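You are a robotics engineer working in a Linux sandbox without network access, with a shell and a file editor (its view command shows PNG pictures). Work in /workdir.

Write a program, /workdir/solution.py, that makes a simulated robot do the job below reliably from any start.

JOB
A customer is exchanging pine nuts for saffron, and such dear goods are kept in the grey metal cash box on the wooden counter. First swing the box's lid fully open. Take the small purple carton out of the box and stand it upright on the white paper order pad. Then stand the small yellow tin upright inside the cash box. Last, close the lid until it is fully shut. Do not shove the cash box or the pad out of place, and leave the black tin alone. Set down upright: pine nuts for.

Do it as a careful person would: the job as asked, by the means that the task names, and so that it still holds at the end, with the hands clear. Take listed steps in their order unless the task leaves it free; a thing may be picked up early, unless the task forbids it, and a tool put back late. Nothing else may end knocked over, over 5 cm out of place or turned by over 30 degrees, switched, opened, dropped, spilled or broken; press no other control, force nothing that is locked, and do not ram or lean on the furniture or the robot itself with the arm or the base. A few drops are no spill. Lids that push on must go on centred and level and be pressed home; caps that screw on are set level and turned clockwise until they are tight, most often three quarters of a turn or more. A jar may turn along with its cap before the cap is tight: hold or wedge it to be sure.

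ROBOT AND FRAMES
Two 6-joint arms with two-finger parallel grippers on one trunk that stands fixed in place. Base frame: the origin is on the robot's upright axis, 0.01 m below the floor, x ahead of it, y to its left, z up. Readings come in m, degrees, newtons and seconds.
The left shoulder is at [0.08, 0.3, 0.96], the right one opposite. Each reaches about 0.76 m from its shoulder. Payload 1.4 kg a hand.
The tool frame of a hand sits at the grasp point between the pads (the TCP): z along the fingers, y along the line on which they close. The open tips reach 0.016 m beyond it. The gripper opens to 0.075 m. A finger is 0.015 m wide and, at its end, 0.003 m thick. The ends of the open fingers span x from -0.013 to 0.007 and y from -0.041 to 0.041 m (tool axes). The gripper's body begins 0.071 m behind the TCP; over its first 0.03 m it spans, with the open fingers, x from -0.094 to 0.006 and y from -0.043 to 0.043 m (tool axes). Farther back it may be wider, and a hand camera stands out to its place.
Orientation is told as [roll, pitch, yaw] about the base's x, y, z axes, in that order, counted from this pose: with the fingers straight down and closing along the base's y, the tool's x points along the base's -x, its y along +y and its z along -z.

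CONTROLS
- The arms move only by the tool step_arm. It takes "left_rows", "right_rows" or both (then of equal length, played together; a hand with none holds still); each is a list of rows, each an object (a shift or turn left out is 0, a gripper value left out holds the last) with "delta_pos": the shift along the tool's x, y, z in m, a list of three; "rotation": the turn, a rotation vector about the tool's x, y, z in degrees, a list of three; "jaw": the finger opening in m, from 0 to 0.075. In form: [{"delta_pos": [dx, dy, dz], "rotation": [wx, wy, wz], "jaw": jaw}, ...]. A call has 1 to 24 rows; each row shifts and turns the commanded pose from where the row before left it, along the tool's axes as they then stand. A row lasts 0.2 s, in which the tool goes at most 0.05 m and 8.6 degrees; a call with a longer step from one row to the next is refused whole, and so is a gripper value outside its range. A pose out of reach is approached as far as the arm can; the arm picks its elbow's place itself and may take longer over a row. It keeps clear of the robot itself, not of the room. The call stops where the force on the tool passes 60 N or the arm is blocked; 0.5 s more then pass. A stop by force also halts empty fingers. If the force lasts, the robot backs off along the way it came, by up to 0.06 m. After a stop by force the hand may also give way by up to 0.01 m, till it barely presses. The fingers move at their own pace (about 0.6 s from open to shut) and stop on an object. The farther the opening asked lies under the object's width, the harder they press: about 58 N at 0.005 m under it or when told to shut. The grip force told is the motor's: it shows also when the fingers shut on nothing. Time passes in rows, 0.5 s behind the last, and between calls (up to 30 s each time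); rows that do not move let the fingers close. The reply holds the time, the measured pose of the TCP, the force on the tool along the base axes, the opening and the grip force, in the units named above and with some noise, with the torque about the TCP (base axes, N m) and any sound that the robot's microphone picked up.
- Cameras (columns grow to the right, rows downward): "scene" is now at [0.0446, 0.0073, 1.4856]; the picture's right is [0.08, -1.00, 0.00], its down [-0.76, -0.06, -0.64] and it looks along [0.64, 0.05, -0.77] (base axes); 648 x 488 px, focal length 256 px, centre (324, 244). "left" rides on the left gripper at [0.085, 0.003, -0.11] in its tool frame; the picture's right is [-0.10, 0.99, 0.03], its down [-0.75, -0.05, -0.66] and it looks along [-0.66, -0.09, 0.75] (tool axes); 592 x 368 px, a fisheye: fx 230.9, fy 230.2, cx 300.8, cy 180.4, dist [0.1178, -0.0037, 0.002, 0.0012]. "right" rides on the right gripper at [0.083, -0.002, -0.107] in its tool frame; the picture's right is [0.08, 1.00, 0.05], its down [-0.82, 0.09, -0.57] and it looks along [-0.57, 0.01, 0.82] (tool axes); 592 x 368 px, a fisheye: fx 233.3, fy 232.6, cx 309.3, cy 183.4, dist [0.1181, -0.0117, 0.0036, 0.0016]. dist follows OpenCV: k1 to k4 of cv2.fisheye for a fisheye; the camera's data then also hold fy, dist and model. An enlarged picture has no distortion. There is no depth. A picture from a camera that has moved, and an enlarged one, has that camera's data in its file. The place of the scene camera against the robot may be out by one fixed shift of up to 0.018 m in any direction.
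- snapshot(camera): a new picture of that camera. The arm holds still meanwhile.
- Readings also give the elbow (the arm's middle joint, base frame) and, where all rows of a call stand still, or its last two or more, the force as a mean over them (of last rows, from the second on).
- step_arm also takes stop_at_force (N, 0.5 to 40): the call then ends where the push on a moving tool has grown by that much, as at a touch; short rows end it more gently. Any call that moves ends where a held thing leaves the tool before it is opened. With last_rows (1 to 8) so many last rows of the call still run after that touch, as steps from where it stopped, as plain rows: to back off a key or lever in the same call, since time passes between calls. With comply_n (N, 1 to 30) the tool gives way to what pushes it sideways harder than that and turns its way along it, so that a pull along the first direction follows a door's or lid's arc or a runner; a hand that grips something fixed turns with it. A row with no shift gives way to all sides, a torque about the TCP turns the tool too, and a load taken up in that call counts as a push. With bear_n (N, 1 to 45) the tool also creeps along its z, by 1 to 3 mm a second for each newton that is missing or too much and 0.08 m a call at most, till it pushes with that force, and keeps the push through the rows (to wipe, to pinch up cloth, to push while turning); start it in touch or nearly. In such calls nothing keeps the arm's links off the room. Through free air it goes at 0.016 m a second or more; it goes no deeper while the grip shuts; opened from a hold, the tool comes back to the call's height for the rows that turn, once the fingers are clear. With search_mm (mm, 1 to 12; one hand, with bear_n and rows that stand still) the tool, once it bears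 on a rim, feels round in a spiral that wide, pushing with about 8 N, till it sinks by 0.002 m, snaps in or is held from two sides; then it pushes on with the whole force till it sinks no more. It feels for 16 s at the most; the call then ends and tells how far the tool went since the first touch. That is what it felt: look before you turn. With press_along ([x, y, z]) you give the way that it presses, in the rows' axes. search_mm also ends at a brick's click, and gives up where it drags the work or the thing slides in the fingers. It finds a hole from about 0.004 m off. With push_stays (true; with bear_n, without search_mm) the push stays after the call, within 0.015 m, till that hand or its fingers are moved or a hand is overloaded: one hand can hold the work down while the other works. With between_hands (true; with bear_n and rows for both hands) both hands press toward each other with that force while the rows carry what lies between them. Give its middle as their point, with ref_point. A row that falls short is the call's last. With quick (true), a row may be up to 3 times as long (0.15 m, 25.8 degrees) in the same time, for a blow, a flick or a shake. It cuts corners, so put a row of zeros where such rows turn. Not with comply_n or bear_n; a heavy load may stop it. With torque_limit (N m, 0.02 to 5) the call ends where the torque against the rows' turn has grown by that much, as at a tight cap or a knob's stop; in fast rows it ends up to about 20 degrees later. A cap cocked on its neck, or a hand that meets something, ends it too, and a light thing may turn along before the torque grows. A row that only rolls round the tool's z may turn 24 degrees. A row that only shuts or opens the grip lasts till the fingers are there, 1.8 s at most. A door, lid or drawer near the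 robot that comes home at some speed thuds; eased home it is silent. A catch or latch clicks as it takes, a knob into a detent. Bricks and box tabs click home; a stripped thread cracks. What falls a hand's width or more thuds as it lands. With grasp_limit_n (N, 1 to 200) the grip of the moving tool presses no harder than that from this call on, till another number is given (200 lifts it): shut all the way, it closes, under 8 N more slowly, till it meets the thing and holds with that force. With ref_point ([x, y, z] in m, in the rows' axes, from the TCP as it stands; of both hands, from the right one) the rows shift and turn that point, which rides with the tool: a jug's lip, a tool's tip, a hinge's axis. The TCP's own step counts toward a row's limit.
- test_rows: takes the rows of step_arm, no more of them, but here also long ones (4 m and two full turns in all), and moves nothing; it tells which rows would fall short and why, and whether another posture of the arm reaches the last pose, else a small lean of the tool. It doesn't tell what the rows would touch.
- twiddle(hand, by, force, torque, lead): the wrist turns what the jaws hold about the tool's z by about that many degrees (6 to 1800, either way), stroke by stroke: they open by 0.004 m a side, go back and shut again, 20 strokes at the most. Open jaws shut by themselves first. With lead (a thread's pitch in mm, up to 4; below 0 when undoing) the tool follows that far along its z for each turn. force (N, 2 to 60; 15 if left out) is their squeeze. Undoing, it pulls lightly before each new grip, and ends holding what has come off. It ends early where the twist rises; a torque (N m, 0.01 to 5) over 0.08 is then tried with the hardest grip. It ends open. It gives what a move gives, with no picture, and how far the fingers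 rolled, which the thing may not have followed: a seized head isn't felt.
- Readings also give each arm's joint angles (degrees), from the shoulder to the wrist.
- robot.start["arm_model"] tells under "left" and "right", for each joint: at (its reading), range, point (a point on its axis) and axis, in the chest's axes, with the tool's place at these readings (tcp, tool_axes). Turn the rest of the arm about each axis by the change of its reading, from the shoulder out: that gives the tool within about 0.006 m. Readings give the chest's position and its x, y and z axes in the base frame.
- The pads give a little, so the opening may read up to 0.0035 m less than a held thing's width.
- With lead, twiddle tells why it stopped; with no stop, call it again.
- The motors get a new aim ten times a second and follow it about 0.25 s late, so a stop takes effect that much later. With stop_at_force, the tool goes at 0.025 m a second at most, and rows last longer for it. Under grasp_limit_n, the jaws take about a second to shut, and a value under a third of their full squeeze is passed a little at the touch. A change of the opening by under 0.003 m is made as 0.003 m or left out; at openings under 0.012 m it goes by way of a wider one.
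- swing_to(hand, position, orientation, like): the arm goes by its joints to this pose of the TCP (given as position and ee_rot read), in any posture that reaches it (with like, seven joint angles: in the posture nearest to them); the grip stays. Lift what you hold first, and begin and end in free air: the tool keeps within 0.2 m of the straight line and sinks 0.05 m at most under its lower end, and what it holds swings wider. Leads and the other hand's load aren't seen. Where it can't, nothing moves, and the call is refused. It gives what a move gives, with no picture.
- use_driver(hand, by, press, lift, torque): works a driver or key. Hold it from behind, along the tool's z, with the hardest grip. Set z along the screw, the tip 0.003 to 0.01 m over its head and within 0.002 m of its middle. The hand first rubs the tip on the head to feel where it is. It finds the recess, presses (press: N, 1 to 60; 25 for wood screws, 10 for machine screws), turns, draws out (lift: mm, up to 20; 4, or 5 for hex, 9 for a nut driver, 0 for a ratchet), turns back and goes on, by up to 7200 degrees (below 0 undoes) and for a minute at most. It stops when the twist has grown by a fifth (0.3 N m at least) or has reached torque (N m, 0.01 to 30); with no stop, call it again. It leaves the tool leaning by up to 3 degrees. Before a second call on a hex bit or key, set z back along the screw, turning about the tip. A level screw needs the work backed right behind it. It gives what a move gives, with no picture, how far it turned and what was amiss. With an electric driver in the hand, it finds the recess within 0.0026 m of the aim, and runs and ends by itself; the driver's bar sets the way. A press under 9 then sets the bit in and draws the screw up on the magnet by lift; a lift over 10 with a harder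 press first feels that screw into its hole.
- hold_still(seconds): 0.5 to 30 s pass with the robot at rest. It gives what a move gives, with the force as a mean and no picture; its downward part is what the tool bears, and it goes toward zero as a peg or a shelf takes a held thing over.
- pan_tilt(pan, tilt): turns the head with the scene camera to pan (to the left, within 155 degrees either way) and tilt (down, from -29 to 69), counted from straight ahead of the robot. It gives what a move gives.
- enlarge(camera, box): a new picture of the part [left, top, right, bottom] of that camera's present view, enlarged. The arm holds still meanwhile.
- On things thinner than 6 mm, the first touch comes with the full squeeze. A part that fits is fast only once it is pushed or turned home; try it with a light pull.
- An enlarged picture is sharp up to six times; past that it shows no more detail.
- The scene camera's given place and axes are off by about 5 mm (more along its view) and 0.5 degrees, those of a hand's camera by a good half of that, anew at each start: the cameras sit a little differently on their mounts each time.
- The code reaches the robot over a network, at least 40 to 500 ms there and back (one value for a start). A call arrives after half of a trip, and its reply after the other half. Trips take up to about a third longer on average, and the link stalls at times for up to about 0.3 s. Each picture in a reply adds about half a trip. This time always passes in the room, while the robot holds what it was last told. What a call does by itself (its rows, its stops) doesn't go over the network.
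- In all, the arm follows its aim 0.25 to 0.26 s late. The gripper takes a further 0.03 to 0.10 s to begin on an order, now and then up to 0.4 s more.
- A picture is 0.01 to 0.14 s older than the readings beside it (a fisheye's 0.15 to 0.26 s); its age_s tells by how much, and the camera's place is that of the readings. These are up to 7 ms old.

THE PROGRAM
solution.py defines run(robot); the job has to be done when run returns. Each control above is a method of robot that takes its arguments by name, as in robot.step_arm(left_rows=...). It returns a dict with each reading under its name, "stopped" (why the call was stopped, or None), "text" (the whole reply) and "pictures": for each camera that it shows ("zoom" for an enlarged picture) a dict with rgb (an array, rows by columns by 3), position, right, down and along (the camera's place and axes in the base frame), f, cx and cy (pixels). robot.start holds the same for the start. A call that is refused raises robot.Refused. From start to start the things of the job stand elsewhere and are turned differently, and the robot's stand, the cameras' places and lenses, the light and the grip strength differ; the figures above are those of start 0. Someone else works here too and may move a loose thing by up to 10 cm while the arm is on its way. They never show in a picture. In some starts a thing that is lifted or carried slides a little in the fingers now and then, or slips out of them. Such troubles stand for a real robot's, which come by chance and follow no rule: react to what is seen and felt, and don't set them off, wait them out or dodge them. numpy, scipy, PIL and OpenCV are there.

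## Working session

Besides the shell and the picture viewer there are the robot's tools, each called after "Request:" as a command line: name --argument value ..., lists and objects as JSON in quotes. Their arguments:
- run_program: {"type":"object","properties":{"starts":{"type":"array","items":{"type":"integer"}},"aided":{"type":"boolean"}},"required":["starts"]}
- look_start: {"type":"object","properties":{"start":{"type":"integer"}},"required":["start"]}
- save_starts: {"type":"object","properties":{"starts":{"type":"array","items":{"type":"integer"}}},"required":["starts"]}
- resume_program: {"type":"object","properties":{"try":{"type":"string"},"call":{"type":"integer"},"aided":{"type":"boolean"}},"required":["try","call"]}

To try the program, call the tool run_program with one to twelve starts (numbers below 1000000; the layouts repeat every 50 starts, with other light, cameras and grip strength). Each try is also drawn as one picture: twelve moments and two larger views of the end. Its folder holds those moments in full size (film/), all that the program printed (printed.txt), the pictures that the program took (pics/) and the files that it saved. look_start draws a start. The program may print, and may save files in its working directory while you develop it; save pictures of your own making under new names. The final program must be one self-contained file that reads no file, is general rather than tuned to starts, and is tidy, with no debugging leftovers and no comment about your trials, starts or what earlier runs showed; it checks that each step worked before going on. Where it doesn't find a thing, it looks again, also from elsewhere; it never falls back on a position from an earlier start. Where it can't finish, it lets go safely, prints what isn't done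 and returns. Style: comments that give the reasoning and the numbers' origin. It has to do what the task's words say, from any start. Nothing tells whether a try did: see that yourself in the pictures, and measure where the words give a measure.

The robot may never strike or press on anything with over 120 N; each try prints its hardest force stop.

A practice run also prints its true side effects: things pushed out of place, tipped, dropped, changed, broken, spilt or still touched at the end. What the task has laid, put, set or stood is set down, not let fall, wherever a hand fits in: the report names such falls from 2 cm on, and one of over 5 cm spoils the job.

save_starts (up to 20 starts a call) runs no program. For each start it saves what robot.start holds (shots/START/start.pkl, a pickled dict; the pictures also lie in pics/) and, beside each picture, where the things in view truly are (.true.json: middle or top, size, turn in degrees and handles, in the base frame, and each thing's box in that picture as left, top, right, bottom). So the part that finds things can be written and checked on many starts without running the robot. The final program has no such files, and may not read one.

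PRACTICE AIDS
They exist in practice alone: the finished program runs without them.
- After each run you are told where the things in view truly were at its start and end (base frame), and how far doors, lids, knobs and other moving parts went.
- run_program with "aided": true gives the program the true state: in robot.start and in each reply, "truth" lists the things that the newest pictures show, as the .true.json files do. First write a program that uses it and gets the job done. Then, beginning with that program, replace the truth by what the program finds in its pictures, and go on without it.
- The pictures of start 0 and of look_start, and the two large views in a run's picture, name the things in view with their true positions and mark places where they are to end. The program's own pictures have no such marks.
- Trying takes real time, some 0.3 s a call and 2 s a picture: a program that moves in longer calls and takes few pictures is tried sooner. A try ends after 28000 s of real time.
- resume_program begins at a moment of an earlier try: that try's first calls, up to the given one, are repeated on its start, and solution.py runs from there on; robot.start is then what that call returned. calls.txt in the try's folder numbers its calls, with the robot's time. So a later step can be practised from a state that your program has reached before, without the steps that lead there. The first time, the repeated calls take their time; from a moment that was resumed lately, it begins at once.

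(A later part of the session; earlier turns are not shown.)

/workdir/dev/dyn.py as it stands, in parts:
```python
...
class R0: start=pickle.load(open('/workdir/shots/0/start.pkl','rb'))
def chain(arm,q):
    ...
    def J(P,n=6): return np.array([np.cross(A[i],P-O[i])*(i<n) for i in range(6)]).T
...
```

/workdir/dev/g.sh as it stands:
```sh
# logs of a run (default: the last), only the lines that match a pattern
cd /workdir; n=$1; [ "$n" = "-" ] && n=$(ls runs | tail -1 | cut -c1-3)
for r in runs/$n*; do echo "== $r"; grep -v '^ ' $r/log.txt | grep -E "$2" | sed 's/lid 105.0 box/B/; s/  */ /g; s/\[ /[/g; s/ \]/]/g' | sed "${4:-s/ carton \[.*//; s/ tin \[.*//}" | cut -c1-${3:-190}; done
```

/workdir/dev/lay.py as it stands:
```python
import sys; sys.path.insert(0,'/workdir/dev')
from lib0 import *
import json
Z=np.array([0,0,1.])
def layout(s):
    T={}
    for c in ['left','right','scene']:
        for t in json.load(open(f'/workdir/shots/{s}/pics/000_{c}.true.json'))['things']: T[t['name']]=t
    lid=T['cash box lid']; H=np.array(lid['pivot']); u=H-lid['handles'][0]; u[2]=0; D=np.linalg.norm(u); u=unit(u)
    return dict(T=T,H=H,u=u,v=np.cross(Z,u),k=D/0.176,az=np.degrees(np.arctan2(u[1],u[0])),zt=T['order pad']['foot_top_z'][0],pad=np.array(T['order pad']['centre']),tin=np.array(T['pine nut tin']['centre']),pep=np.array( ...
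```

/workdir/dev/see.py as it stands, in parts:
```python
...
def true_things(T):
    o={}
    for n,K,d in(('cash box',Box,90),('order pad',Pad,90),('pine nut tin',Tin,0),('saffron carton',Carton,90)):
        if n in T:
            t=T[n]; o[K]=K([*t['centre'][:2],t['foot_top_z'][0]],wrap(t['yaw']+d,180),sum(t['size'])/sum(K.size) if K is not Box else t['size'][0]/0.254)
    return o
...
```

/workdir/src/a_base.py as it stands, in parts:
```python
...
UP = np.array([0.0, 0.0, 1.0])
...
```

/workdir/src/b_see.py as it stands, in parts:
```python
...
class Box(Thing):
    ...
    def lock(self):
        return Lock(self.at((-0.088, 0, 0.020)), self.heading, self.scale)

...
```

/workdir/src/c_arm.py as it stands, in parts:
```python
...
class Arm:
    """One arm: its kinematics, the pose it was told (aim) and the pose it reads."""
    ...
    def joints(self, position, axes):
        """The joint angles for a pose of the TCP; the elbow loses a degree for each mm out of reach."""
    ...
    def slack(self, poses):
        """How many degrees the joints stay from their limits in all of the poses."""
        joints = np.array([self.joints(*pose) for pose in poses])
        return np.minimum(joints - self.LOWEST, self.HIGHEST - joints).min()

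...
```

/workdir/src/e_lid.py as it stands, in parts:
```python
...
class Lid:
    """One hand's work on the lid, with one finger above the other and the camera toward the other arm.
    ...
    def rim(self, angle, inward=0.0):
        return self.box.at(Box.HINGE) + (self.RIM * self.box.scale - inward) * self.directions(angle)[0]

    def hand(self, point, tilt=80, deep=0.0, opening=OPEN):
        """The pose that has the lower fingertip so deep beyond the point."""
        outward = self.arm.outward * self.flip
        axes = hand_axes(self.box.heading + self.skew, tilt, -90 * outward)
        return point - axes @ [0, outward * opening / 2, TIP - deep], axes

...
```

View /workdir/runs/068_start60/pics/008_zoom.png

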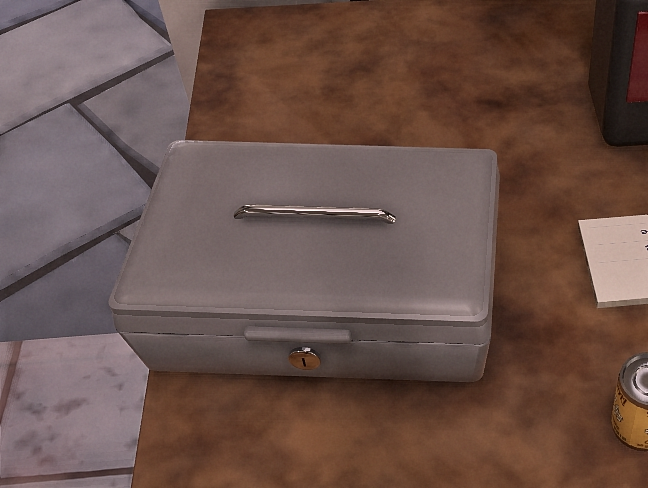

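View /workdir/runs/068_start60/film.png

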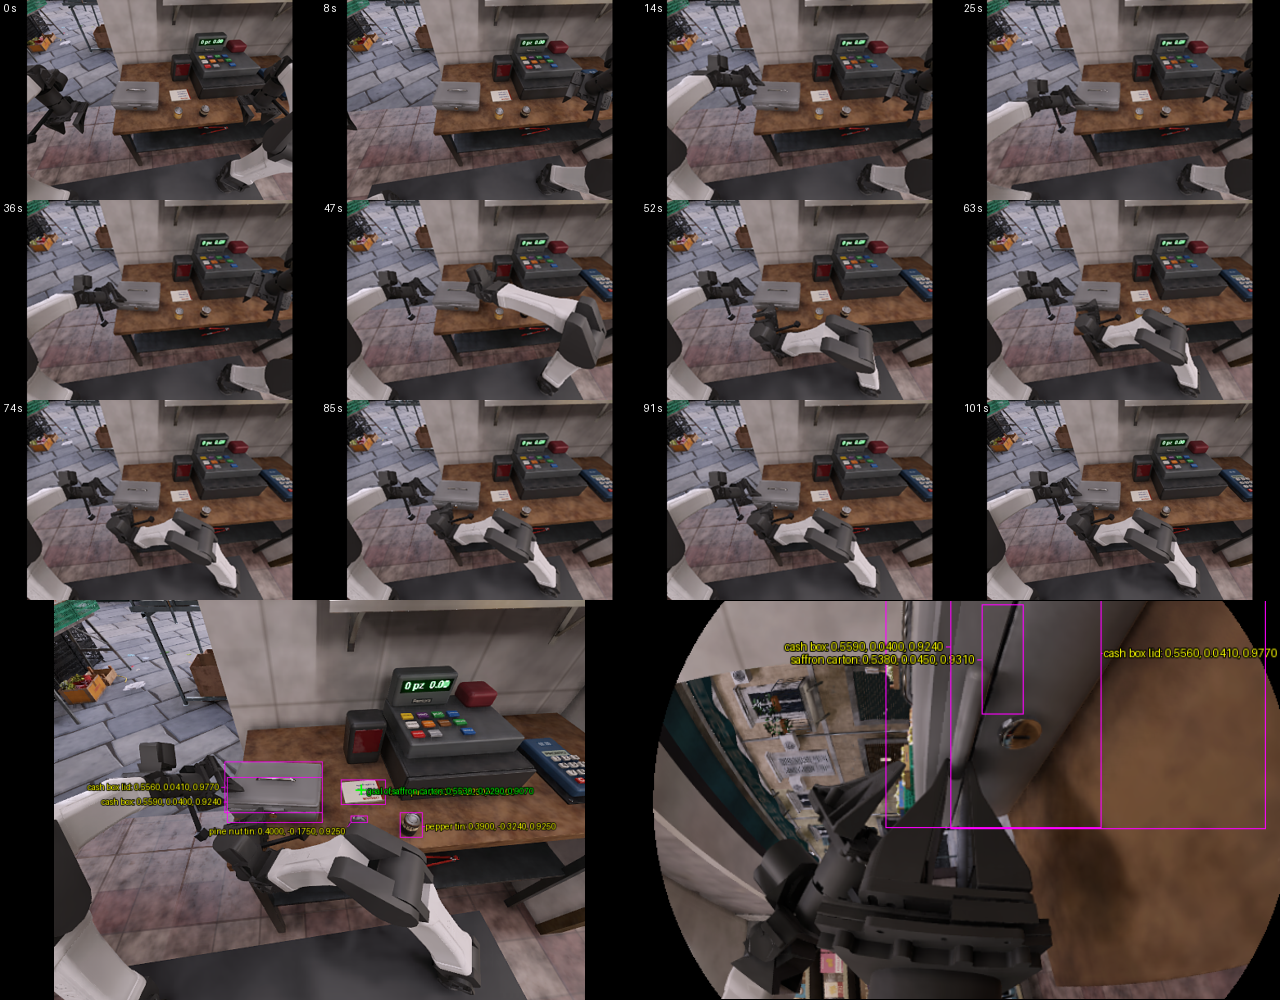

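```bash
cd /workdir; cat dev/x_fric.py | head -70; grep -il "corner" runs/*/solution.py | head -40 | tr '\n' ' '; echo; grep -il "seam" runs/*/solution.py | tr '\n' ' '; echo; for r in runs/0[0-2]*; do echo "$r $(wc -l < $r/solution.py) $(head -c 100 $r/printed.txt | head -1)"; done | awk '!s[substr($1,1,8)]++' | cut -c1-150
```

```text
TA,HA,RA,SK,TB,YB,ZA=58,-68,-30,0,80,0.02,0.038
def wrench(arm, position, axes, force, torque=np.zeros(3)):
    joints = arm.joints(position, axes); p0, R0 = arm.pose(joints); tau = []; torque=torque+np.cross(0.014*axes[:,2],force)
    for step in 0.01*np.eye(6):
        p, R = arm.pose(joints+step); tau.append(((p-p0)@force + np.radians(rotvec(R@R0.T))@torque)/np.radians(0.01))
    return arm.pose(np.clip(joints+np.degrees(np.array(tau)/arm.STIFFNESS),arm.LOWEST,arm.HIGHEST))
_SEEN=[]
def both(robot, goals, step=0.008):
    n=max(int(max(np.linalg.norm(p-a.aim)/step, np.linalg.norm(rotvec(a.aim_axes.T@R))/8))+1 for a,(p,R) in goals.items()); kw={}
    for a,(p,R) in goals.items():
        w=rotvec(a.aim_axes.T@R)
        kw[a.side+'_rows']=[dict(delta_pos=((p-a.aim)@(a.aim_axes@from_rotvec(w*i/n))/n).tolist(),rotation=(w/n).tolist()) for i in range(n)]
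        a.aim,a.aim_axes=p,R
    t=robot.test_rows(**kw)['text']
    if 'every row' not in t: say('TEST',t[:300].replace('\n',' '))
    r=robot.step_arm(**kw)
    for a in goals: a.read(r)
    return r
def locate(lid):
    arm=lid.arm; arm.travel(*lid.before(0.07, 0.05), jaw=OPEN); arm.move(*lid.before(-0.005, 0.05)); lid.aim_at_lock(0.05)
    lid.touch_wall(0.04); arm.move(*lid.before(-0.03, 0.025), step=0.01); lid.aim_at_lock(0.024)
def pic(job,box,tag):
    v=job.head.close_up(box.at((-0.07,0.06,0.05)),0.45); note(tag,v,None,0)
def creep(job,box,arm):
    edge=job.head.rear_edge(box)
    for _ in range(24):
        arm.shift(0.004*level(box.heading))
        if np.correlate(job.head.rear_edge(box), edge, "full").argmax() - len(edge) + 1>=3: return
def run(robot):
    job=Job(robot); job.right.park(); job.left.park(); box=job.find(Box); A,B=job.left,job.right
    lb=Lid(job.arms,job.head,box); lb.arm,lb.skew=B,25
    lb.flip=-1; u,v=level(box.heading),level(box.heading+90)
    ax=hand_axes(box.heading-55,62,-45); tipo=ax@[0,OPEN/2,TIP]; own=box
    top=own.at((-0.04,0.085,0.087))-tipo
    A.travel(top+0.07*UP,ax); A.move(top+0.035*UP,step=0.01); A.lower(top-0.04*UP); own=own.moved((A.position-top)[2]*UP); say('top',(A.position-top)*1000)
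    front=own.at((-0.085,0.085,0.062))-tipo
    A.follow([(own.at((-0.04,0.085,0.11))-tipo,ax),(front+0.045*UP-0.045*u,ax),(front-0.025*u,ax)],step=0.015); creep(job,box,A); say('front',(A.position-front)*1000)
    own=own.moved(((A.position-front)@u+0.012)*u)
    A.follow([(own.at(p)-tipo,ax) for p in ((-0.115,0.085,0.062),(-0.115,0.165,0.055),(-0.058,0.165,0.045))],step=0.012)
    locate(lb)
    bx=hand_axes(box.heading+lb.skew,TB,-90); pb=lb.rim(0)+0.006*UP-0.012*v-TIP*bx[:,2]
    B.move(pb-0.02*u,bx,jaw=0.03,step=0.01); B.settle(pb,0.0015,UP[None]); B.shift(((pb-B.aim)@u+0.003)*u,step=0.005); say('at lip',(B.position-pb)*1000)
    B.set_jaws(0,grasp_limit_n=200); say('lip',B.width,(B.position-pb)*1000,B.joints(pb,bx)); pb=B.position; bx=B.axes
    for h,t,r,d in ((-68,58,-30,-0.058),(-70,62,-75,-0.05),(-70,62,-88,-0.05),(-45,62,-25,-0.067),(-45,62,-70,-0.05),(-35,62,-65,-0.04),(-38,62,-12,-0.067)):
        ax=hand_axes(box.heading+h,t,r); tipo=ax@[0,OPEN/2,TIP]; pa=own.at((d,0.125,0.042))-tipo
        A.move(pa+0.03*v,ax,step=0.01); A.settle(pa,0.002,np.array([u,UP])); A.shift(-0.04*v,step=0.005)
        say('A at',h,t,r,-v@ax,(A.position-pa)*1000,A.joints(pa,ax)); pa=A.position; ax=A.axes
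        def pull(P,D):
            F=-P*v; FA=F-D*UP
            r=both(robot,{A:wrench(A,pa,ax,FA,np.cross(OPEN/2*ax[:,1],FA)),B:wrench(B,pb,bx,-0.75*F)})
            say('D',D,P,np.round((A.position-pa)*1000),r['left_ft_force'])
            return r['stopped'] or (A.position-pa)[2]<-0.012
        for D in (0,2,4,6,8,10,12,14,17):
            if pull(10,D): break
        A.look(); note('A',View(robot.enlarge(camera='left',box=[160,70,400,220])['pictures']['zoom']),None,0)
        pull(0,0); A.shift(0.035*v,step=0.01)
def felt(arm):
    q=arm.joints(arm.position,arm.axes); p0,R0=arm.pose(q); J=[]
    for step in 0.01*np.eye(6):
        p,R=arm.pose(q+step); J.append(np.r_[p+0.014*R[:,2]-p0-0.014*R0[:,2],np.radians(rotvec(R@R0.T))]/np.radians(0.01))
    w=np.linalg.solve(J,np.radians(arm.joints(arm.aim,arm.aim_axes)-q)*arm.STIFFNESS); return w[:3],w[3:]
runs/023_start0/solution.py runs/023_start3/solution.py runs/024_start0/solution.py runs/024_start3/solution.py runs/025_start0/solution.py runs/025_start2/solution.py runs/025_start3/solution.py runs/025_start5/solution.py runs/025_start7/solution.py runs/025_start8/solution.py runs/026_start2/solution.py runs/026_start5/solution.py runs/027_start2/solution.py runs/027_start5/solution.py runs/028_start2/solution.py runs/028_start4/solution.py runs/029_start2/solution.py runs/029_start4/solution.py runs/030_start1/solution.py runs/030_start2/solution.py runs/031_start19/solution.py runs/031_start26/solution.py runs/031_start29/solution.py runs/031_start33/solution.py runs/031_start4/solution.py runs/031_start6/solution.py runs/032_start0/solution.py runs/032_start13/solution.py runs/032_start3/solution.py runs/032_start30/solution.py runs/032_start37/solution.py runs/032_start45/solution.py runs/032_start49/solution.py runs/032_start5/solution.py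 runs/032_start7/solution.py runs/032_start8/solution.py runs/033_start0/solution.py runs/033_start26/solution.py runs/033_start4/solution.py runs/033_start6/solution.py 
runs/026_start2/solution.py runs/026_start5/solution.py runs/027_start2/solution.py runs/027_start5/solution.py 
runs/002_start1  
runs/005_start0 16 ['Refused', 'start']
runs/006_start0 15 {'position': array([ 0.0472, -0.    ,  1.4888]), 'right': array([-3.e-04, -1.e+00,  0.e+00]), 'down'
runs/007_start0 82 zero l t 0.8 p [0.3971 0.3028 0.8862] err [0.  0.2 0. ] [-0.   0.   0.1] F [-0.2  0.3 -0.1] w 0.075 
runs/008_start0 84  r t 2.0 p [ 0.2889 -0.3009  1.0816] err [ 1.9  1.8 -2.7] [-0.1  0.3 -0.1] F [ 0.  -1.1 -3.3] w 0.07
runs/009_start5 91  l t 1.6 p [0.3796 0.3021 1.0966] err [-0.4  2.1 -3.4] [0.3 1.3 0.3] F [-3.2 -0.2 -5.3] w 0.0749 0.0
runs/010_start6 73  l t 12.6 p [0.5011 0.0629 1.0089] err [ 1.   0.  -0.1] [ 0.1 -0.2  0.1] F [-0.3 -0.8  0. ] w 0.0296
runs/011_start0 105  r t 2.0 p [ 0.2889 -0.3009  1.0816] err [ 1.9  1.8 -2.7] [-0.1  0.3 -0.1] F [ 0.  -1.1 -3.3] w 0.07
runs/012_start0 102  l t 25.5 p [0.4025 0.0847 0.9614] err [-3.2  1.4 -3.4] [0.6 0.8 0.1] F [-3.4  0.9  2.1] w 0.0 44.6 
runs/013_start0 104  l t 25.7 p [0.4017 0.1054 0.9627] err [ 1.1 -0.3  2.4] [ 0.  -0.3 -0.1] F [0.5 1.4 3.7] w 0.0 44.6 
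runs/014_start0 106  l t 25.7 p [0.3935 0.0819 0.9536] err [ 1.   0.4 -1.3] [ 0.2  0.3 -0.2] F [ 3.   0.6 -3.4] w 0.0 44
runs/015_start0 121  l t 25.6 p [0.3684 0.0879 1.0401] err [-0.6 -0.7 -5. ] [ 0.5  0.5 -0. ] F [ 1.   1.3 -3.5] dq,push 
runs/016_start0 129 [-36.66772345   9.19892713 158.5000548  -72.16291831  25.3876169
runs/017_start0 126  l t 41.7 p [0.4136 0.0767 0.9769] err [ -0.6   2.1 -69.9] [10.4 10.7  0.4] F [ 1.6 -1.1 -6. ] dq,pu
runs/018_start0 128  l t 30.9 p [0.4133 0.0782 0.9698] err [-0.9  1.4 -2.5] [0.2 0.5 0.3] F [-2.4  1.2  2. ] dq,push [ 0
runs/019_start0 131  l t 30.9 p [0.4133 0.0782 0.9698] err [-0.9  1.4 -2.5] [0.2 0.5 0.3] F [-2.4  1.2  2. ] dq,push [ 0
runs/020_start0 132  l t 51.0 p [0.4341 0.0708 1.08  ] err [ -7.7  -2.3 -12.3] [ 1.6  2.1 -1.7] F [-8.4  3.4 -0.8] dq,pu
runs/021_start0 141 pitch 0 d 0.07 tip -0.1671 -0.036 pushed 0 lid 0.1 tilt 0 moved 1 0 yaw 0.7 rise 0.036 lag 0.066 []
runs/022_start14 132 skip [0.4, 0.1, 1.08]
runs/023_start0 685 Traceback (most recent call last):
runs/024_start0 740 
runs/025_start0 725 
runs/026_start2 721 Traceback (most recent call last):
runs/027_start2 724 AttributeError("'NoneType' object has no attribute 'middle'")
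runs/028_start2 762 
runs/029_start2 764 bash: runs/002_start1/solution.py: No such file or directory
head: cannot open 'runs/002_start1/printed.txt' for reading: No such file or directory
```

```bash
cd /workdir; for n in 011 013 015 016 018 019; do echo "=== $n"; awk '/^def run/{p=1} p' runs/${n}_start0/solution.py | cut -c1-210 | tail -22; done
```

```text
=== 011
def boxframe(T):
    lid=T['cash box lid']; H=np.array(lid['pivot']); u=H-lid['handles'][0]; u[2]=0; D=np.linalg.norm(u); u=unit(u)
    return H,u,np.cross(Z,u),D/0.176,np.degrees(np.arctan2(u[1],u[0]))
def main(robot,L,R,out):
    T=truth(robot.start); H,u,v,k,az=boxframe(T)
    R.go(R.pc+[-0.02,0,0.2],ori(0,20))
    L.go([0.38,0.3,1.1],ori(0,30))
    robot.pan_tilt(pan=5,tilt=50); c=snap(robot,'scene')
    gap=H-0.167*k*u-0.004*Z
    def pic():
        out.append(('hand',L.last,zoom(robot,'scene',c,gap,6)))
        h=snap(robot,'left'); out.append(('own',L.last,h)); out.append(('ownz',L.last,zoom(robot,'left',h,gap,4)))
    def at(P,Q): return P-0.016*Q[:,2]
    Q=ori(az-80,45); p=gap+0.1*v-0.025*u+0.06*Z; print(ik('left',p,Q)); L.go(p,Q); pic()
    Q=ori(az-15,72,90); p=at(gap-0.05*u+0.06*Z+0.05*v,Q); print(ik('left',p,Q)); L.go(p,Q,jaw=0)
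    L.go(at(gap-0.025*u+0.05*v,Q)); pic()
    L.go(at(gap-0.025*u,Q)); pic(); print(robot.n)
    L.go(p)
    Q=ori(az-22,72,0); L.go(p,Q)
    Q=ori(az-22,75,-90); p=at(gap-0.05*u+0.06*Z,Q); print(ik('left',p,Q)); L.go(p,Q)
    L.go(at(gap-0.025*u+0.03*v,Q)); pic()
    L.go(at(gap-0.02*u,Q)); pic(); st(L)
=== 013
    t=truth(A.last); print('   #',A.r.n,'lid',t.get('cash box lid',{}).get('now'),'box tilt',t.get('cash box',{}).get('tilt'),t.get('cash box',{}).get('centre'),t.get('cash box',{}).get('yaw'))
def boxframe(T):
    lid=T['cash box lid']; H=np.array(lid['pivot']); u=H-lid['handles'][0]; u[2]=0; D=np.linalg.norm(u); u=unit(u)
    return H,u,np.cross(Z,u),D/0.176,np.degrees(np.arctan2(u[1],u[0]))

RESUME={'n': 28, 'left': ([0.398740585151909, 0.08433447505076631, 0.9651411047216403], [[-0.5026608497699602, -0.22374484612134785, 0.8350271336565511], [-0.864483701470734, 0.13009820114788304, -0.48553309665
def main(robot,L,R,out):
    T=truth(robot.start); H,u,v,k,az=boxframe(T)
    c=snap(robot,'scene'); gap=H-0.167*k*u-0.004*Z
    def pic():
        out.append(('hand',L.last,zoom(robot,'scene',c,gap,6)))
        h=snap(robot,'left'); out.append(('ownz',L.last,zoom(robot,'left',h,L.p+0.016*L.R[:,2],3)))
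    Q=ori(az-8,78,-90)
    L.go(gap-0.02*u-0.016*Q[:,2]+0.025*v-0.004*Z,Q)
    for i in range(3):
        L.go(L.pc+0.006*u,step=0.004); st(L)
    pic()
    for i in range(10):
        L.go(L.pc+0.008*Z+0.0006*u,step=0.003); st(L)
        if i in(2,5,9): pic()
    L.go(L.pc-0.03*u); st(L)
    L.read(robot.hold_still(seconds=3)); st(L)
=== 015
    dq=a-b; w=1/np.array([0.5,1,1,0.06,0.06,0.06])
    return dq,np.linalg.lstsq(J[:3].T*w[:,None],KP*np.radians(dq)*w,rcond=None)[0]

RESUME={'n': 28, 'left': ([0.398740585151909, 0.08433447505076631, 0.9651411047216403], [[-0.5026608497699602, -0.22374484612134785, 0.8350271336565511], [-0.864483701470734, 0.13009820114788304, -0.48553309665
def main(robot,L,R,out):
    T=truth(robot.start); H,u,v,k,az=boxframe(T)
    c=snap(robot,'scene'); cor=H-0.168*k*u+0.127*k*v-0.028*Z
    def pic():
        out.append(('hand',L.last,zoom(robot,'scene',c,cor,6)))
        h=snap(robot,'left'); out.append(('ownz',L.last,zoom(robot,'left',h,L.p,2.2)))
    L.go(L.pc-0.03*u+0.08*Z)
    Q=ori(az-45,62); b=unit(u-v)
    L.go(cor-0.05*b+0.1*Z,Q,jaw=0.075)
    L.go(cor-0.02*b+0.008*Z)
    L.go(cor+0.012*b+0.008*Z,step=0.01); pic(); st(L)
    for f in (5,12,25,60):
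        L.go(jaw=0,grasp_limit_n=f); L.read(robot.hold_still(seconds=1)); L.show(); st(L)
        if f in (5,25): pic()
        if L.w<0.01: return
    for i in range(4):
        L.go(L.pc+0.015*Z,step=0.005); st(L)
    pic()
=== 016
def lead(side,p,R,F,at=0.012):
    q=ik(side,p,R); ax=fk(side,q)[2]; P=p+at*R[:,2]
    tau=np.array([np.cross(P-o,F)@a for o,a in ax])
    return fk(side,q+np.degrees(tau/KP))[:2]

RESUME={'n': 28, 'left': ([0.398740585151909, 0.08433447505076631, 0.9651411047216403], [[-0.5026608497699602, -0.22374484612134785, 0.8350271336565511], [-0.864483701470734, 0.13009820114788304, -0.48553309665
def main(robot,L,R,out):
    T=truth(robot.start); H,u,v,k,az=boxframe(T)
    c=snap(robot,'scene'); lip=H-0.1715*k*u+0.006*Z
    def pic():
        out.append(('hand',L.last,zoom(robot,'scene',c,lip,5)))
        h=snap(robot,'left'); out.append(('ownz',L.last,zoom(robot,'left',h,L.p+0.016*L.R[:,2],5)))
    Q=ori(az-3,85,-90); p=lip-0.016*Q[:,2]; print(ik('left',p,Q))
    L.go(p-0.02*u+0.002*Z,Q,jaw=0.022)
    L.go(p+0.002*Z,step=0.004); pic(); st(L)
    L.go(L.pc+np.clip(p-L.p,-0.004,0.004),step=0.002); st(L)
    L.go(jaw=0); L.go(jaw=0); pic(); st(L)
    p,Q=L.p.copy(),L.R.copy()
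    for f in (1.5,2.5,3.5,4,4.5,5,5.5,6,7):
        L.go(*lead('left',p,Q,f*Z-0.3*u),step=0.005); st(L)
        if L.last['stopped']: break
    pic()
=== 018
    return W+0.044*x+0.1663*z,np.c_[x,np.cross(z,x),z],[(B,Z),(S,n),(E,n),(J,n),(W,-a5),(W,z)]
def lead(side,p,R,F,at=0.012):
    q=ik(side,p,R); ax=fk(side,q)[2]; P=p+at*R[:,2]
    tau=np.array([np.cross(P-o,F)@a for o,a in ax])
    return fk(side,q+np.degrees(tau/KP))[:2]

RESUME={'n': 35, 'left': ([0.41422404324203743, 0.0768004465224574, 0.972288983767925], [[-0.1938268074379167, -0.08550290060553366, 0.977302625959055], [-0.9810357632209054, 0.01689311936665913, -0.19308923791
def main(robot,L,R,out):
    L.read(robot.hold_still(seconds=0.5)); H,u,v,k,az=boxframe(truth(L.last))
    c=snap(robot,'scene'); lip=H-0.1715*k*u+0.006*Z
    def pic():
        out.append(('hand',L.last,zoom(robot,'scene',c,lip,4)))
        h=snap(robot,'left'); out.append(('ownz',L.last,zoom(robot,'left',h,L.p+0.016*L.R[:,2],2)))
    p0,Q=L.pc.copy(),L.Rc.copy(); H0=H
    L.go(jaw=0.075); pic()
    for rise,step in ((0.06,0.03),(0.07,0.0499),(0.08,0.08),(0.1,0.1)):
        H=boxframe(truth(L.last))[0]; p=p0+(H-H0)
        L.go(p-0.005*Z,step=0.01)
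        L.path([(p+min(i*step-0.005,rise)*Z,Q) for i in range(1,int(np.ceil((rise+0.0049)/step))+1)],step=0.15,quick=step>0.05); st(L)
        t=truth(L.last)
        if t['cash box lid']['now']>1: break
    pic()
=== 019
    tau=np.array([np.cross(P-o,F)@a for o,a in ax])
    return fk(side,q+np.degrees(tau/KP))[:2]

RESUME={'n': 35, 'left': ([0.41422404324203743, 0.0768004465224574, 0.972288983767925], [[-0.1938268074379167, -0.08550290060553366, 0.977302625959055], [-0.9810357632209054, 0.01689311936665913, -0.19308923791
def main(robot,L,R,out):
    L.read(robot.hold_still(seconds=0.5)); H,u,v,k,az=boxframe(truth(L.last))
    c=snap(robot,'scene'); lip=H-0.1715*k*u+0.006*Z
    def pic():
        out.append(('hand',L.last,zoom(robot,'scene',c,lip,4)))
        h=snap(robot,'left'); out.append(('ownz',L.last,zoom(robot,'left',h,L.p+0.016*L.R[:,2],2)))
    p0,Q=L.pc.copy(),L.Rc.copy(); H0=H
    L.go(jaw=0.075)
    for rise,step in ((0.07,0.0499),(0.08,0.08),(0.12,0.12)):
        H=boxframe(truth(L.last))[0]; p=p0+(H-H0)
        L.path([(L.pc-0.025*u,Q),(p-0.025*u,Q)]); L.go(p+0.004*u,step=0.005)
        for i in range(6):
            L.go(L.pc+0.003*u)
            if (boxframe(truth(L.last))[0]-H)@u>0.0005 or (L.pc-L.p)@u>0.0045: break
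        p=L.pc.copy(); print('tip u',(L.p+0.016*L.R[:,2]-0.0375*Q[:,1]*np.sign(Q[2,1])-H)@u); pic()
        L.path([(p+min(i*step,rise)*Z,Q) for i in range(1,int(np.ceil((rise-1e-4)/step))+1)],step=0.15,quick=step>0.05); st(L)
        t=truth(L.last); pic()
        if t['cash box lid']['now']>1: break
```

```bash
cd /workdir; grep -l "for h,t,r,d" runs/*/solution.py; sh dev/g.sh 065 'A at|^#[0-9]+ D ' 130 | sed 's/|| lid 0.0 box//'
```

```text
runs/065_start64/solution.py
== runs/065_start64
#84 A at -68 58 -30 [-0.238 -0.57 0.786] [1.9 -1.4 -3.9] [-15.6 15.3 104.2 13.6 -39.2 0.6] || lid -0.0 box 2,0 y-1 t0
#86 D 0 10 [-1. -2. 1.] [-4.2, 8.8, -1.9] || lid -0.0 box 2,0 y-1 t0
#88 D 2 10 [-1. -2. 0.] [-3.8, 8.9, -0.8] || lid -0.0 box 2,0 y-1 t0
#90 D 4 10 [-9. -4. -11.] [-1.3, 6.6, 0.6] || lid -0.0 box 2,0 y-1 t0
#92 D 6 10 [-16. -5. -18.] [3.7, 5.7, 1.5] || lid -0.0 box 2,0 y-1 t0
#97 D 0 0 [-4. 2. -13.] [0.7, -1.6, -1.6] || lid -0.0 box 2,0 y-1 t0
#100 A at -70 62 -75 [0.216 -0.515 0.83] [2.2 0.2 -4.4] [-9.6 24.2 96. 13.5 -47.2 -40.]  2,0 y-1 t0
#102 D 0 10 [-1. -2. 0.] [0.5, 8.6, 0.1] || lid -0.0 box 2,0 y-1 t0
#104 D 2 10 [-4. -3. -6.] [-2.9, 8.2, 0.0] || lid -0.0 box 2,0 y-1 t0
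#106 D 4 10 [-9. -4. -16.] [-5.3, 6.3, -0.4] || lid -0.0 box 2,0 y-1 t0
#111 D 0 0 [-1. 1. -11.] [3.9, -0.8, -1.2]  2,0 y-1 t0
#116 A at -70 62 -88 [0.326 -0.453 0.83] [3.1 1.3 -4.1] [-8.4 26. 94.9 13.7 -48. -51.8]  2,0 y-1 t0
#118 D 0 10 [-1. -2. -1.] [1.4, 8.5, -0.2] || lid -0.0 box 2,0 y-1 t0
#120 D 2 10 [-5. -3. -7.] [-3.3, 7.7, 0.3] || lid -0.0 box 2,0 y-1 t0
#122 D 4 10 [-8. -5. -16.] [-1.8, 7.2, 1.7]  2,0 y-1 t0
#127 D 0 0 [-2. 1. -12.] [0.9, -0.5, -1.6]  2,0 y-1 t0
#136 A at -45 62 -25 [-0.002 -0.781 0.624] [-2.5 -3.4 -7.2] [-23.2 5.9 121.4 -8.2 -15.4 -16.6]  2,0 y-1 t0
#138 D 0 10 [-1. -3. 2.] [-0.9, 9.6, 1.5]  2,0 y-1 t0
#140 D 2 10 [-1. -3. 1.] [-3.1, 10.7, 2.3]  2,0 y-1 t0
#142 D 4 10 [-1. -3. 0.] [0.1, 9.3, 5.0]  2,0 y-1 t0
#144 D 6 10 [-2. -3. -0.] [-1.2, 9.3, 6.6]  2,0 y-1 t0
#146 D 8 10 [-3. -3. -2.] [0.4, 9.1, 7.8]  2,0 y-1 t0
#148 D 10 10 [-13. -5. -16.] [0.6, 6.6, 7.5] || lid -0.0 box 2,0 y-1 t0
#153 D 0 0 [-20. -6. -22.] [-1.9, -2.1, -2.6]  1,3 y-1 t0
#157 A at -45 62 -70 [0.551 -0.554 0.624] [7.3 5.1 -2.9] [-15.4 12.5 114.5 -6.5 -22.2 -57.5]  1,3 y-1 t0
#159 D 0 10 [-1. -2. 1.] [1.4, 8.3, 0.1]  1,3 y-1 t0
#161 D 2 10 [-1. -2. 1.] [-0.4, 8.5, 2.6]  1,3 y-1 t0
#163 D 4 10 [-1. -2. -0.] [-2.5, 8.0, 2.7]  1,3 y-1 t0
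#165 D 6 10 [-2. -2. -1.] [0.9, 8.0, 6.8]  1,3 y-1 t0
#167 D 8 10 [-2. -2. -2.] [-1.8, 8.9, 6.9]  1,3 y-1 t0
#169 D 10 10 [-11. -4. -16.] [0.7, 8.7, 7.3] || lid -0.0 box 1,2 y-1 t0
#174 D 0 0 [-7. 1. -14.] [-2.5, 0.5, -1.2]  1,2 y-1 t0
#178 A at -35 62 -65 [0.629 -0.59 0.506] [-0. 4.2 3.1] [-18.8 11.7 115.5 -8.7 -10.5 -59.3]  2,2 y-1 t0
#180 D 0 10 [-1. -3. 1.] [-1.8, 9.5, 0.7]  2,2 y-1 t0
#182 D 2 10 [-1. -3. 0.] [-1.0, 9.5, 4.0]  2,2 y-1 t0
#184 D 4 10 [-1. -2. -0.] [0.5, 8.6, 5.0]  2,2 y-1 t0
#186 D 6 10 [-1. -3. -1.] [-0.9, 8.4, 6.6]  2,2 y-1 t0
#188 D 8 10 [-2. -3. -3.] [-2.6, 8.1, 6.5]  2,2 y-1 t0
#190 D 10 10 [-11. -5. -18.] [-0.6, 7.5, 6.8]  2,1 y-1 t0
#195 D 0 0 [-3. 1. -13.] [-1.5, 0.3, -0.1]  2,1 y-1 t0
#205 A at -38 62 -12 [-0.119 -0.831 0.544] [2.6 0.6 2.] [-28. 5.1 123.6 -10.7 -5.1 -9.3]  2,1 y-1 t0
#207 D 0 10 [-1. -3. 1.] [-0.3, 9.3, 1.0]  2,1 y-1 t0
#209 D 2 10 [-1. -3. 1.] [1.5, 8.7, 3.1]  2,1 y-1 t0
#211 D 4 10 [-2. -3. 0.] [1.1, 7.8, 4.6]  2,1 y-1 t0
#213 D 6 10 [-2. -3. -0.] [-2.0, 7.7, 3.4]  2,1 y-1 t0
#215 D 8 10 [-3. -3. -2.] [0.1, 7.8, 6.6]  2,1 y-1 t0
#217 D 10 10 [-13. -5. -18.] [-0.3, 7.0, 6.7]  2,1 y-1 t0
#222 D 0 0 [-5. 1. -13.] [-0.3, -0.2, -1.5]  2,1 y-1 t0
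```

```bash
cd /workdir/dev; cat see.py | head -30; cat > t30.py <<'EOF'
from dyn import *
arms=[Arm(R0,'left'),Arm(R0,'right')]
boxes=[true_things(layout(s)['T'])[Box] for s in range(50)]
print(np.round([[*b.lock().foot[:2],b.heading] for b in boxes],2).T.min(1),np.round([[*b.lock().foot[:2],b.heading] for b in boxes],2).T.max(1))
kd=np.array([5,5,5,1.5,1.5,1.5])
for s in (7,15,10,14,9):
    box=boxes[s]; print('layout',s,np.round(box.lock().foot,3),box.heading)
    for arm in arms:
      for flip in (1,-1):
        for tilt in (80,88):
            out=[]
            for skew in (-15,0,15,30):
                lid=Lid(arms,None,box); lid.arm,lid.flip,lid.skew=arm,flip,skew*arm.outward
                pose=lid.hand(lid.rim(0),tilt); q=arm.joints(*pose); p,ax,H,J=chain(arm,q); j=J(lid.rim(0))[2]
                sl=arm.slack([(pose[0]+z*UP,pose[1]) for z in (-0.045,0,0.11)])
                out.append(f'{skew:3d}: q5 {q[4]:3.0f} m {1/(j@np.linalg.solve(H+0.006*np.diag(kd),j)):.2f} c {1000*(j*j/arm.STIFFNESS).sum():.1f} sl {sl:3.0f}')
            print('  ',arm.side[0],f'{flip:2d}',tilt,' | '.join(out))
EOF
python t30.py
```

```text
import sys,pickle,json; sys.path.insert(0,'/workdir/dev')
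from lay import layout
from mont import mont
exec(open('/workdir/src/a_base.py').read()+open('/workdir/src/b_see.py').read())
np.set_printoptions(precision=2,suppress=True,linewidth=220)
def true_things(T):
    o={}
    for n,K,d in(('cash box',Box,90),('order pad',Pad,90),('pine nut tin',Tin,0),('saffron carton',Carton,90)):
        if n in T:
            t=T[n]; o[K]=K([*t['centre'][:2],t['foot_top_z'][0]],wrap(t['yaw']+d,180),sum(t['size'])/sum(K.size) if K is not Box else t['size'][0]/0.254)
    return o
def draw(view,things,im=None,col=(0,255,0),k=1,pts=None):
    if im is None: im=cv2.resize((255*(view.picture['rgb'][:,:,::-1]/255.)**0.75).astype(np.uint8),None,fx=k,fy=k,interpolation=cv2.INTER_CUBIC)
    for t in things:
        if t is None: continue
        s=Screen(view.eye,t.middle); P=s.solid(along_outline(t.outline(s),200)[0]); uv=(np.array(view.pixels(P)).T+0.5)*k-0.5
        cv2.polylines(im,[np.int32(np.clip(uv,-9999,9999)*16)],True,col,1,cv2.LINE_AA,4)
    if pts is not None:
        for p in (np.array(view.pixels(pts)).T+0.5)*k-0.5: cv2.circle(im,tuple(np.int32(p*16)),16,(0,0,255),-1,cv2.LINE_AA,4)
    return im
def true_box(L): return Box([*(L['H']-0.0855*L['k']*L['u'])[:2],L['zt']],L['az'],L['k'])Traceback (most recent call last):
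  File "/workdir/dev/t30.py", line 3, in <module>
    boxes=[true_things(layout(s)['T'])[Box] for s in range(50)]
           ~~~~~~~~~~~~~~~~~~~~~~~~~~~^^^^^
KeyError: <class 'see.Box'>
```

```bash
cd /workdir/dev; sed -i "s/true_things(layout(s)\['T'\])\[Box\]/true_box(layout(s))/" t30.py; python t30.py; cat lay.py
```

```text
[  0.37  -0.09 -22.73] [ 0.57  0.19 20.79]
layout 7 [0.5  0.02 0.91] 4.879273783006725
   l  1 80 -15: q5  25 m 0.60 c 11.7 sl  23 |   0: q5  46 m 0.65 c 10.2 sl  17 |  15: q5  65 m 0.75 c 8.3 sl   5 |  30: q5  79 m 0.61 c 7.5 sl -37
   l  1 88 -15: q5  26 m 0.56 c 11.9 sl   9 |   0: q5  48 m 0.63 c 10.2 sl  13 |  15: q5  68 m 0.78 c 7.9 sl  20 |  30: q5  86 m 0.86 c 6.5 sl  -1
   l -1 80 -15: q5  36 m 0.81 c 8.3 sl  35 |   0: q5  54 m 1.02 c 6.5 sl  34 |  15: q5  69 m 1.08 c 5.5 sl  19 |  30: q5  79 m 0.65 c 6.5 sl -23
   l -1 88 -15: q5  38 m 0.79 c 8.3 sl  17 |   0: q5  56 m 1.08 c 6.2 sl  25 |  15: q5  72 m 1.50 c 4.8 sl  16 |  30: q5  86 m 1.10 c 5.0 sl   2
   r  1 80 -15: q5 -17 m 0.59 c 12.3 sl  25 |   0: q5 -38 m 0.62 c 11.4 sl  20 |  15: q5 -58 m 0.71 c 9.5 sl  12 |  30: q5 -74 m 0.74 c 7.9 sl -11
   r  1 88 -15: q5 -17 m 0.56 c 12.6 sl  13 |   0: q5 -39 m 0.59 c 11.4 sl  15 |  15: q5 -60 m 0.71 c 9.3 sl  22 |  30: q5 -79 m 0.92 c 7.2 sl   9
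   r -1 80 -15: q5 -28 m 0.74 c 9.6 sl  33 |   0: q5 -47 m 0.93 c 7.6 sl  39 |  15: q5 -63 m 1.11 c 6.2 sl  25 |  30: q5 -76 m 0.88 c 6.1 sl  12
   r -1 88 -15: q5 -29 m 0.71 c 9.7 sl  18 |   0: q5 -48 m 0.94 c 7.5 sl  26 |  15: q5 -65 m 1.31 c 5.7 sl  23 |  30: q5 -80 m 1.60 c 4.8 sl   8
layout 15 [0.41 0.13 0.92] -0.6661999701831424
   l  1 80 -15: q5   8 m 0.59 c 10.4 sl   9 |   0: q5  34 m 0.60 c 9.8 sl  11 |  15: q5  58 m 0.70 c 7.5 sl  12 |  30: q5  76 m 0.70 c 5.9 sl -17
   l  1 88 -15: q5   8 m 0.55 c 10.4 sl  -9 |   0: q5  36 m 0.57 c 9.6 sl  -7 |  15: q5  61 m 0.70 c 7.0 sl  -0 |  30: q5  82 m 0.93 c 4.8 sl   6
   l -1 80 -15: q5  28 m 0.73 c 7.7 sl  16 |   0: q5  49 m 0.95 c 5.3 sl  25 |  15: q5  65 m 1.11 c 4.0 sl  23 |  30: q5  78 m 0.77 c 4.4 sl  10
   l -1 88 -15: q5  30 m 0.70 c 7.5 sl  -4 |   0: q5  51 m 0.97 c 4.9 sl   3 |  15: q5  69 m 1.43 c 3.3 sl  13 |  30: q5  83 m 1.57 c 2.7 sl   5
   r  1 80 -15: q5 -45 m 0.65 c 10.9 sl  18 |   0: q5 -64 m 0.75 c 8.9 sl   7 |  15: q5 -78 m 0.64 c 7.9 sl -30 |  30: q5 -76 m 0.48 c 6.7 sl -93
   r  1 88 -15: q5 -47 m 0.62 c 10.9 sl  19 |   0: q5 -67 m 0.77 c 8.6 sl  21 |  15: q5 -84 m 0.93 c 6.9 sl   4 |  30: q5 -79 m 0.36 c 6.3 sl -122
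   r -1 80 -15: q5 -52 m 1.00 c 7.1 sl  32 |   0: q5 -68 m 1.10 c 6.0 sl  20 |  15: q5 -79 m 0.70 c 6.6 sl -41 |  30: q5 -77 m 0.05 c 28.7 sl -175
   r -1 88 -15: q5 -54 m 1.05 c 6.9 sl  30 |   0: q5 -71 m 1.45 c 5.4 sl  17 |  15: q5 -85 m 1.35 c 5.0 sl   3 |  30: q5 -81 m 0.04 c 43.4 sl -206
layout 10 [0.47 0.06 0.92] -10.388857815469613
   l  1 80 -15: q5  -0 m 0.61 c 10.9 sl  23 |   0: q5  23 m 0.59 c 11.2 sl  24 |  15: q5  46 m 0.65 c 9.7 sl  18 |  30: q5  66 m 0.75 c 7.6 sl   5
   l  1 88 -15: q5  -0 m 0.57 c 11.1 sl   4 |   0: q5  24 m 0.56 c 11.2 sl   4 |  15: q5  48 m 0.62 c 9.5 sl   8 |  30: q5  69 m 0.78 c 7.1 sl  16
   l -1 80 -15: q5  16 m 0.66 c 9.8 sl  25 |   0: q5  37 m 0.81 c 7.6 sl  31 |  15: q5  55 m 1.03 c 5.7 sl  33 |  30: q5  70 m 1.07 c 4.8 sl  18
   l -1 88 -15: q5  16 m 0.62 c 9.9 sl   6 |   0: q5  38 m 0.79 c 7.5 sl  11 |  15: q5  57 m 1.10 c 5.4 sl  19 |  30: q5  73 m 1.53 c 4.0 sl  15
   r  1 80 -15: q5 -46 m 0.65 c 10.6 sl  18 |   0: q5 -65 m 0.75 c 8.7 sl   6 |  15: q5 -79 m 0.63 c 7.8 sl -34 |  30: q5 -75 m 0.57 c 6.1 sl -93
   r  1 88 -15: q5 -48 m 0.62 c 10.6 sl  18 |   0: q5 -68 m 0.78 c 8.4 sl  20 |  15: q5 -85 m 0.90 c 6.7 sl   3 |  30: q5 -78 m 0.48 c 5.4 sl -119
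   r -1 80 -15: q5 -53 m 1.01 c 6.9 sl  35 |   0: q5 -68 m 1.09 c 5.8 sl  20 |  15: q5 -79 m 0.67 c 6.6 sl -40 |  30: q5 -76 m 0.06 c 24.8 sl -169
   r -1 88 -15: q5 -55 m 1.06 c 6.6 sl  29 |   0: q5 -71 m 1.47 c 5.2 sl  17 |  15: q5 -86 m 1.23 c 5.0 sl   2 |  30: q5 -80 m 0.04 c 36.4 sl -178
layout 14 [ 0.47 -0.04  0.92] 4.969740728110303
   l  1 80 -15: q5  37 m 0.62 c 11.3 sl  20 |   0: q5  57 m 0.71 c 9.4 sl  12 |  15: q5  74 m 0.74 c 7.8 sl  -9 |  30: q5  79 m 0.65 c 6.6 sl -49
   l  1 88 -15: q5  38 m 0.59 c 11.4 sl  15 |   0: q5  59 m 0.70 c 9.2 sl  21 |  15: q5  78 m 0.90 c 7.1 sl  10 |  30: q5  85 m 1.15 c 4.4 sl -94
   l -1 80 -15: q5  46 m 0.92 c 7.5 sl  38 |   0: q5  62 m 1.10 c 6.0 sl  26 |  15: q5  75 m 0.90 c 5.8 sl  13 |  30: q5  79 m 0.30 c 8.0 sl -115
   l -1 88 -15: q5  48 m 0.92 c 7.4 sl  25 |   0: q5  65 m 1.29 c 5.6 sl  23 |  15: q5  80 m 1.60 c 4.6 sl   8 |  30: q5  85 m 0.10 c 14.4 sl -139
   r  1 80 -15: q5 -10 m 0.59 c 11.4 sl  25 |   0: q5 -34 m 0.61 c 10.8 sl  21 |  15: q5 -55 m 0.69 c 8.9 sl  13 |  30: q5 -73 m 0.75 c 7.1 sl  -7
   r  1 88 -15: q5 -11 m 0.56 c 11.6 sl   6 |   0: q5 -35 m 0.58 c 10.8 sl   7 |  15: q5 -57 m 0.68 c 8.6 sl  13 |  30: q5 -77 m 0.89 c 6.4 sl  11
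   r -1 80 -15: q5 -25 m 0.72 c 9.1 sl  29 |   0: q5 -45 m 0.90 c 6.9 sl  37 |  15: q5 -61 m 1.10 c 5.3 sl  27 |  30: q5 -75 m 0.92 c 5.1 sl  13
   r -1 88 -15: q5 -26 m 0.68 c 9.1 sl  10 |   0: q5 -46 m 0.90 c 6.7 sl  16 |  15: q5 -64 m 1.27 c 4.9 sl  24 |  30: q5 -79 m 1.62 c 3.9 sl   9
layout 9 [0.48 0.01 0.93] -11.615670124466163
   l  1 80 -15: q5   5 m 0.60 c 11.9 sl  27 |   0: q5  27 m 0.60 c 11.7 sl  23 |  15: q5  48 m 0.66 c 10.1 sl  17 |  30: q5  67 m 0.76 c 8.1 sl   3
   l  1 88 -15: q5   5 m 0.56 c 12.1 sl  13 |   0: q5  28 m 0.56 c 11.8 sl  13 |  15: q5  50 m 0.64 c 10.0 sl  17 |  30: q5  70 m 0.81 c 7.7 sl  18
   l -1 80 -15: q5  19 m 0.68 c 10.3 sl  31 |   0: q5  38 m 0.83 c 8.1 sl  36 |  15: q5  56 m 1.04 c 6.3 sl  32 |  30: q5  70 m 1.06 c 5.4 sl  18
   l -1 88 -15: q5  19 m 0.64 c 10.4 sl  15 |   0: q5  40 m 0.81 c 8.1 sl  21 |  15: q5  58 m 1.12 c 6.0 sl  28 |  30: q5  74 m 1.53 c 4.7 sl  14
   r  1 80 -15: q5 -40 m 0.63 c 10.9 sl  19 |   0: q5 -60 m 0.72 c 8.9 sl  10 |  15: q5 -76 m 0.71 c 7.5 sl -17 |  30: q5 -78 m 0.75 c 5.9 sl -66
   r  1 88 -15: q5 -42 m 0.60 c 11.0 sl  16 |   0: q5 -63 m 0.72 c 8.7 sl  22 |  15: q5 -81 m 0.94 c 6.6 sl   7 |  30: q5 -82 m 1.35 c 4.0 sl -101
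   r -1 80 -15: q5 -49 m 0.96 c 7.1 sl  39 |   0: q5 -65 m 1.11 c 5.7 sl  23 |  15: q5 -77 m 0.80 c 5.9 sl  11 |  30: q5 -78 m 0.22 c 8.6 sl -126
   r -1 88 -15: q5 -51 m 0.98 c 6.8 sl  26 |   0: q5 -68 m 1.37 c 5.2 sl  20 |  15: q5 -82 m 1.56 c 4.4 sl   6 |  30: q5 -83 m 0.11 c 13.6 sl -147
import sys; sys.path.insert(0,'/workdir/dev')
from lib0 import *
import json
Z=np.array([0,0,1.])
def layout(s):
    T={}
    for c in ['left','right','scene']:
        for t in json.load(open(f'/workdir/shots/{s}/pics/000_{c}.true.json'))['things']: T[t['name']]=t
    lid=T['cash box lid']; H=np.array(lid['pivot']); u=H-lid['handles'][0]; u[2]=0; D=np.linalg.norm(u); u=unit(u)
    return dict(T=T,H=H,u=u,v=np.cross(Z,u),k=D/0.176,az=np.degrees(np.arctan2(u[1],u[0])),zt=T['order pad']['foot_top_z'][0],pad=np.array(T['order pad']['centre']),tin=np.array(T['pine nut tin']['centre']),pep=np.array(T['pepper tin']['centre']))
```

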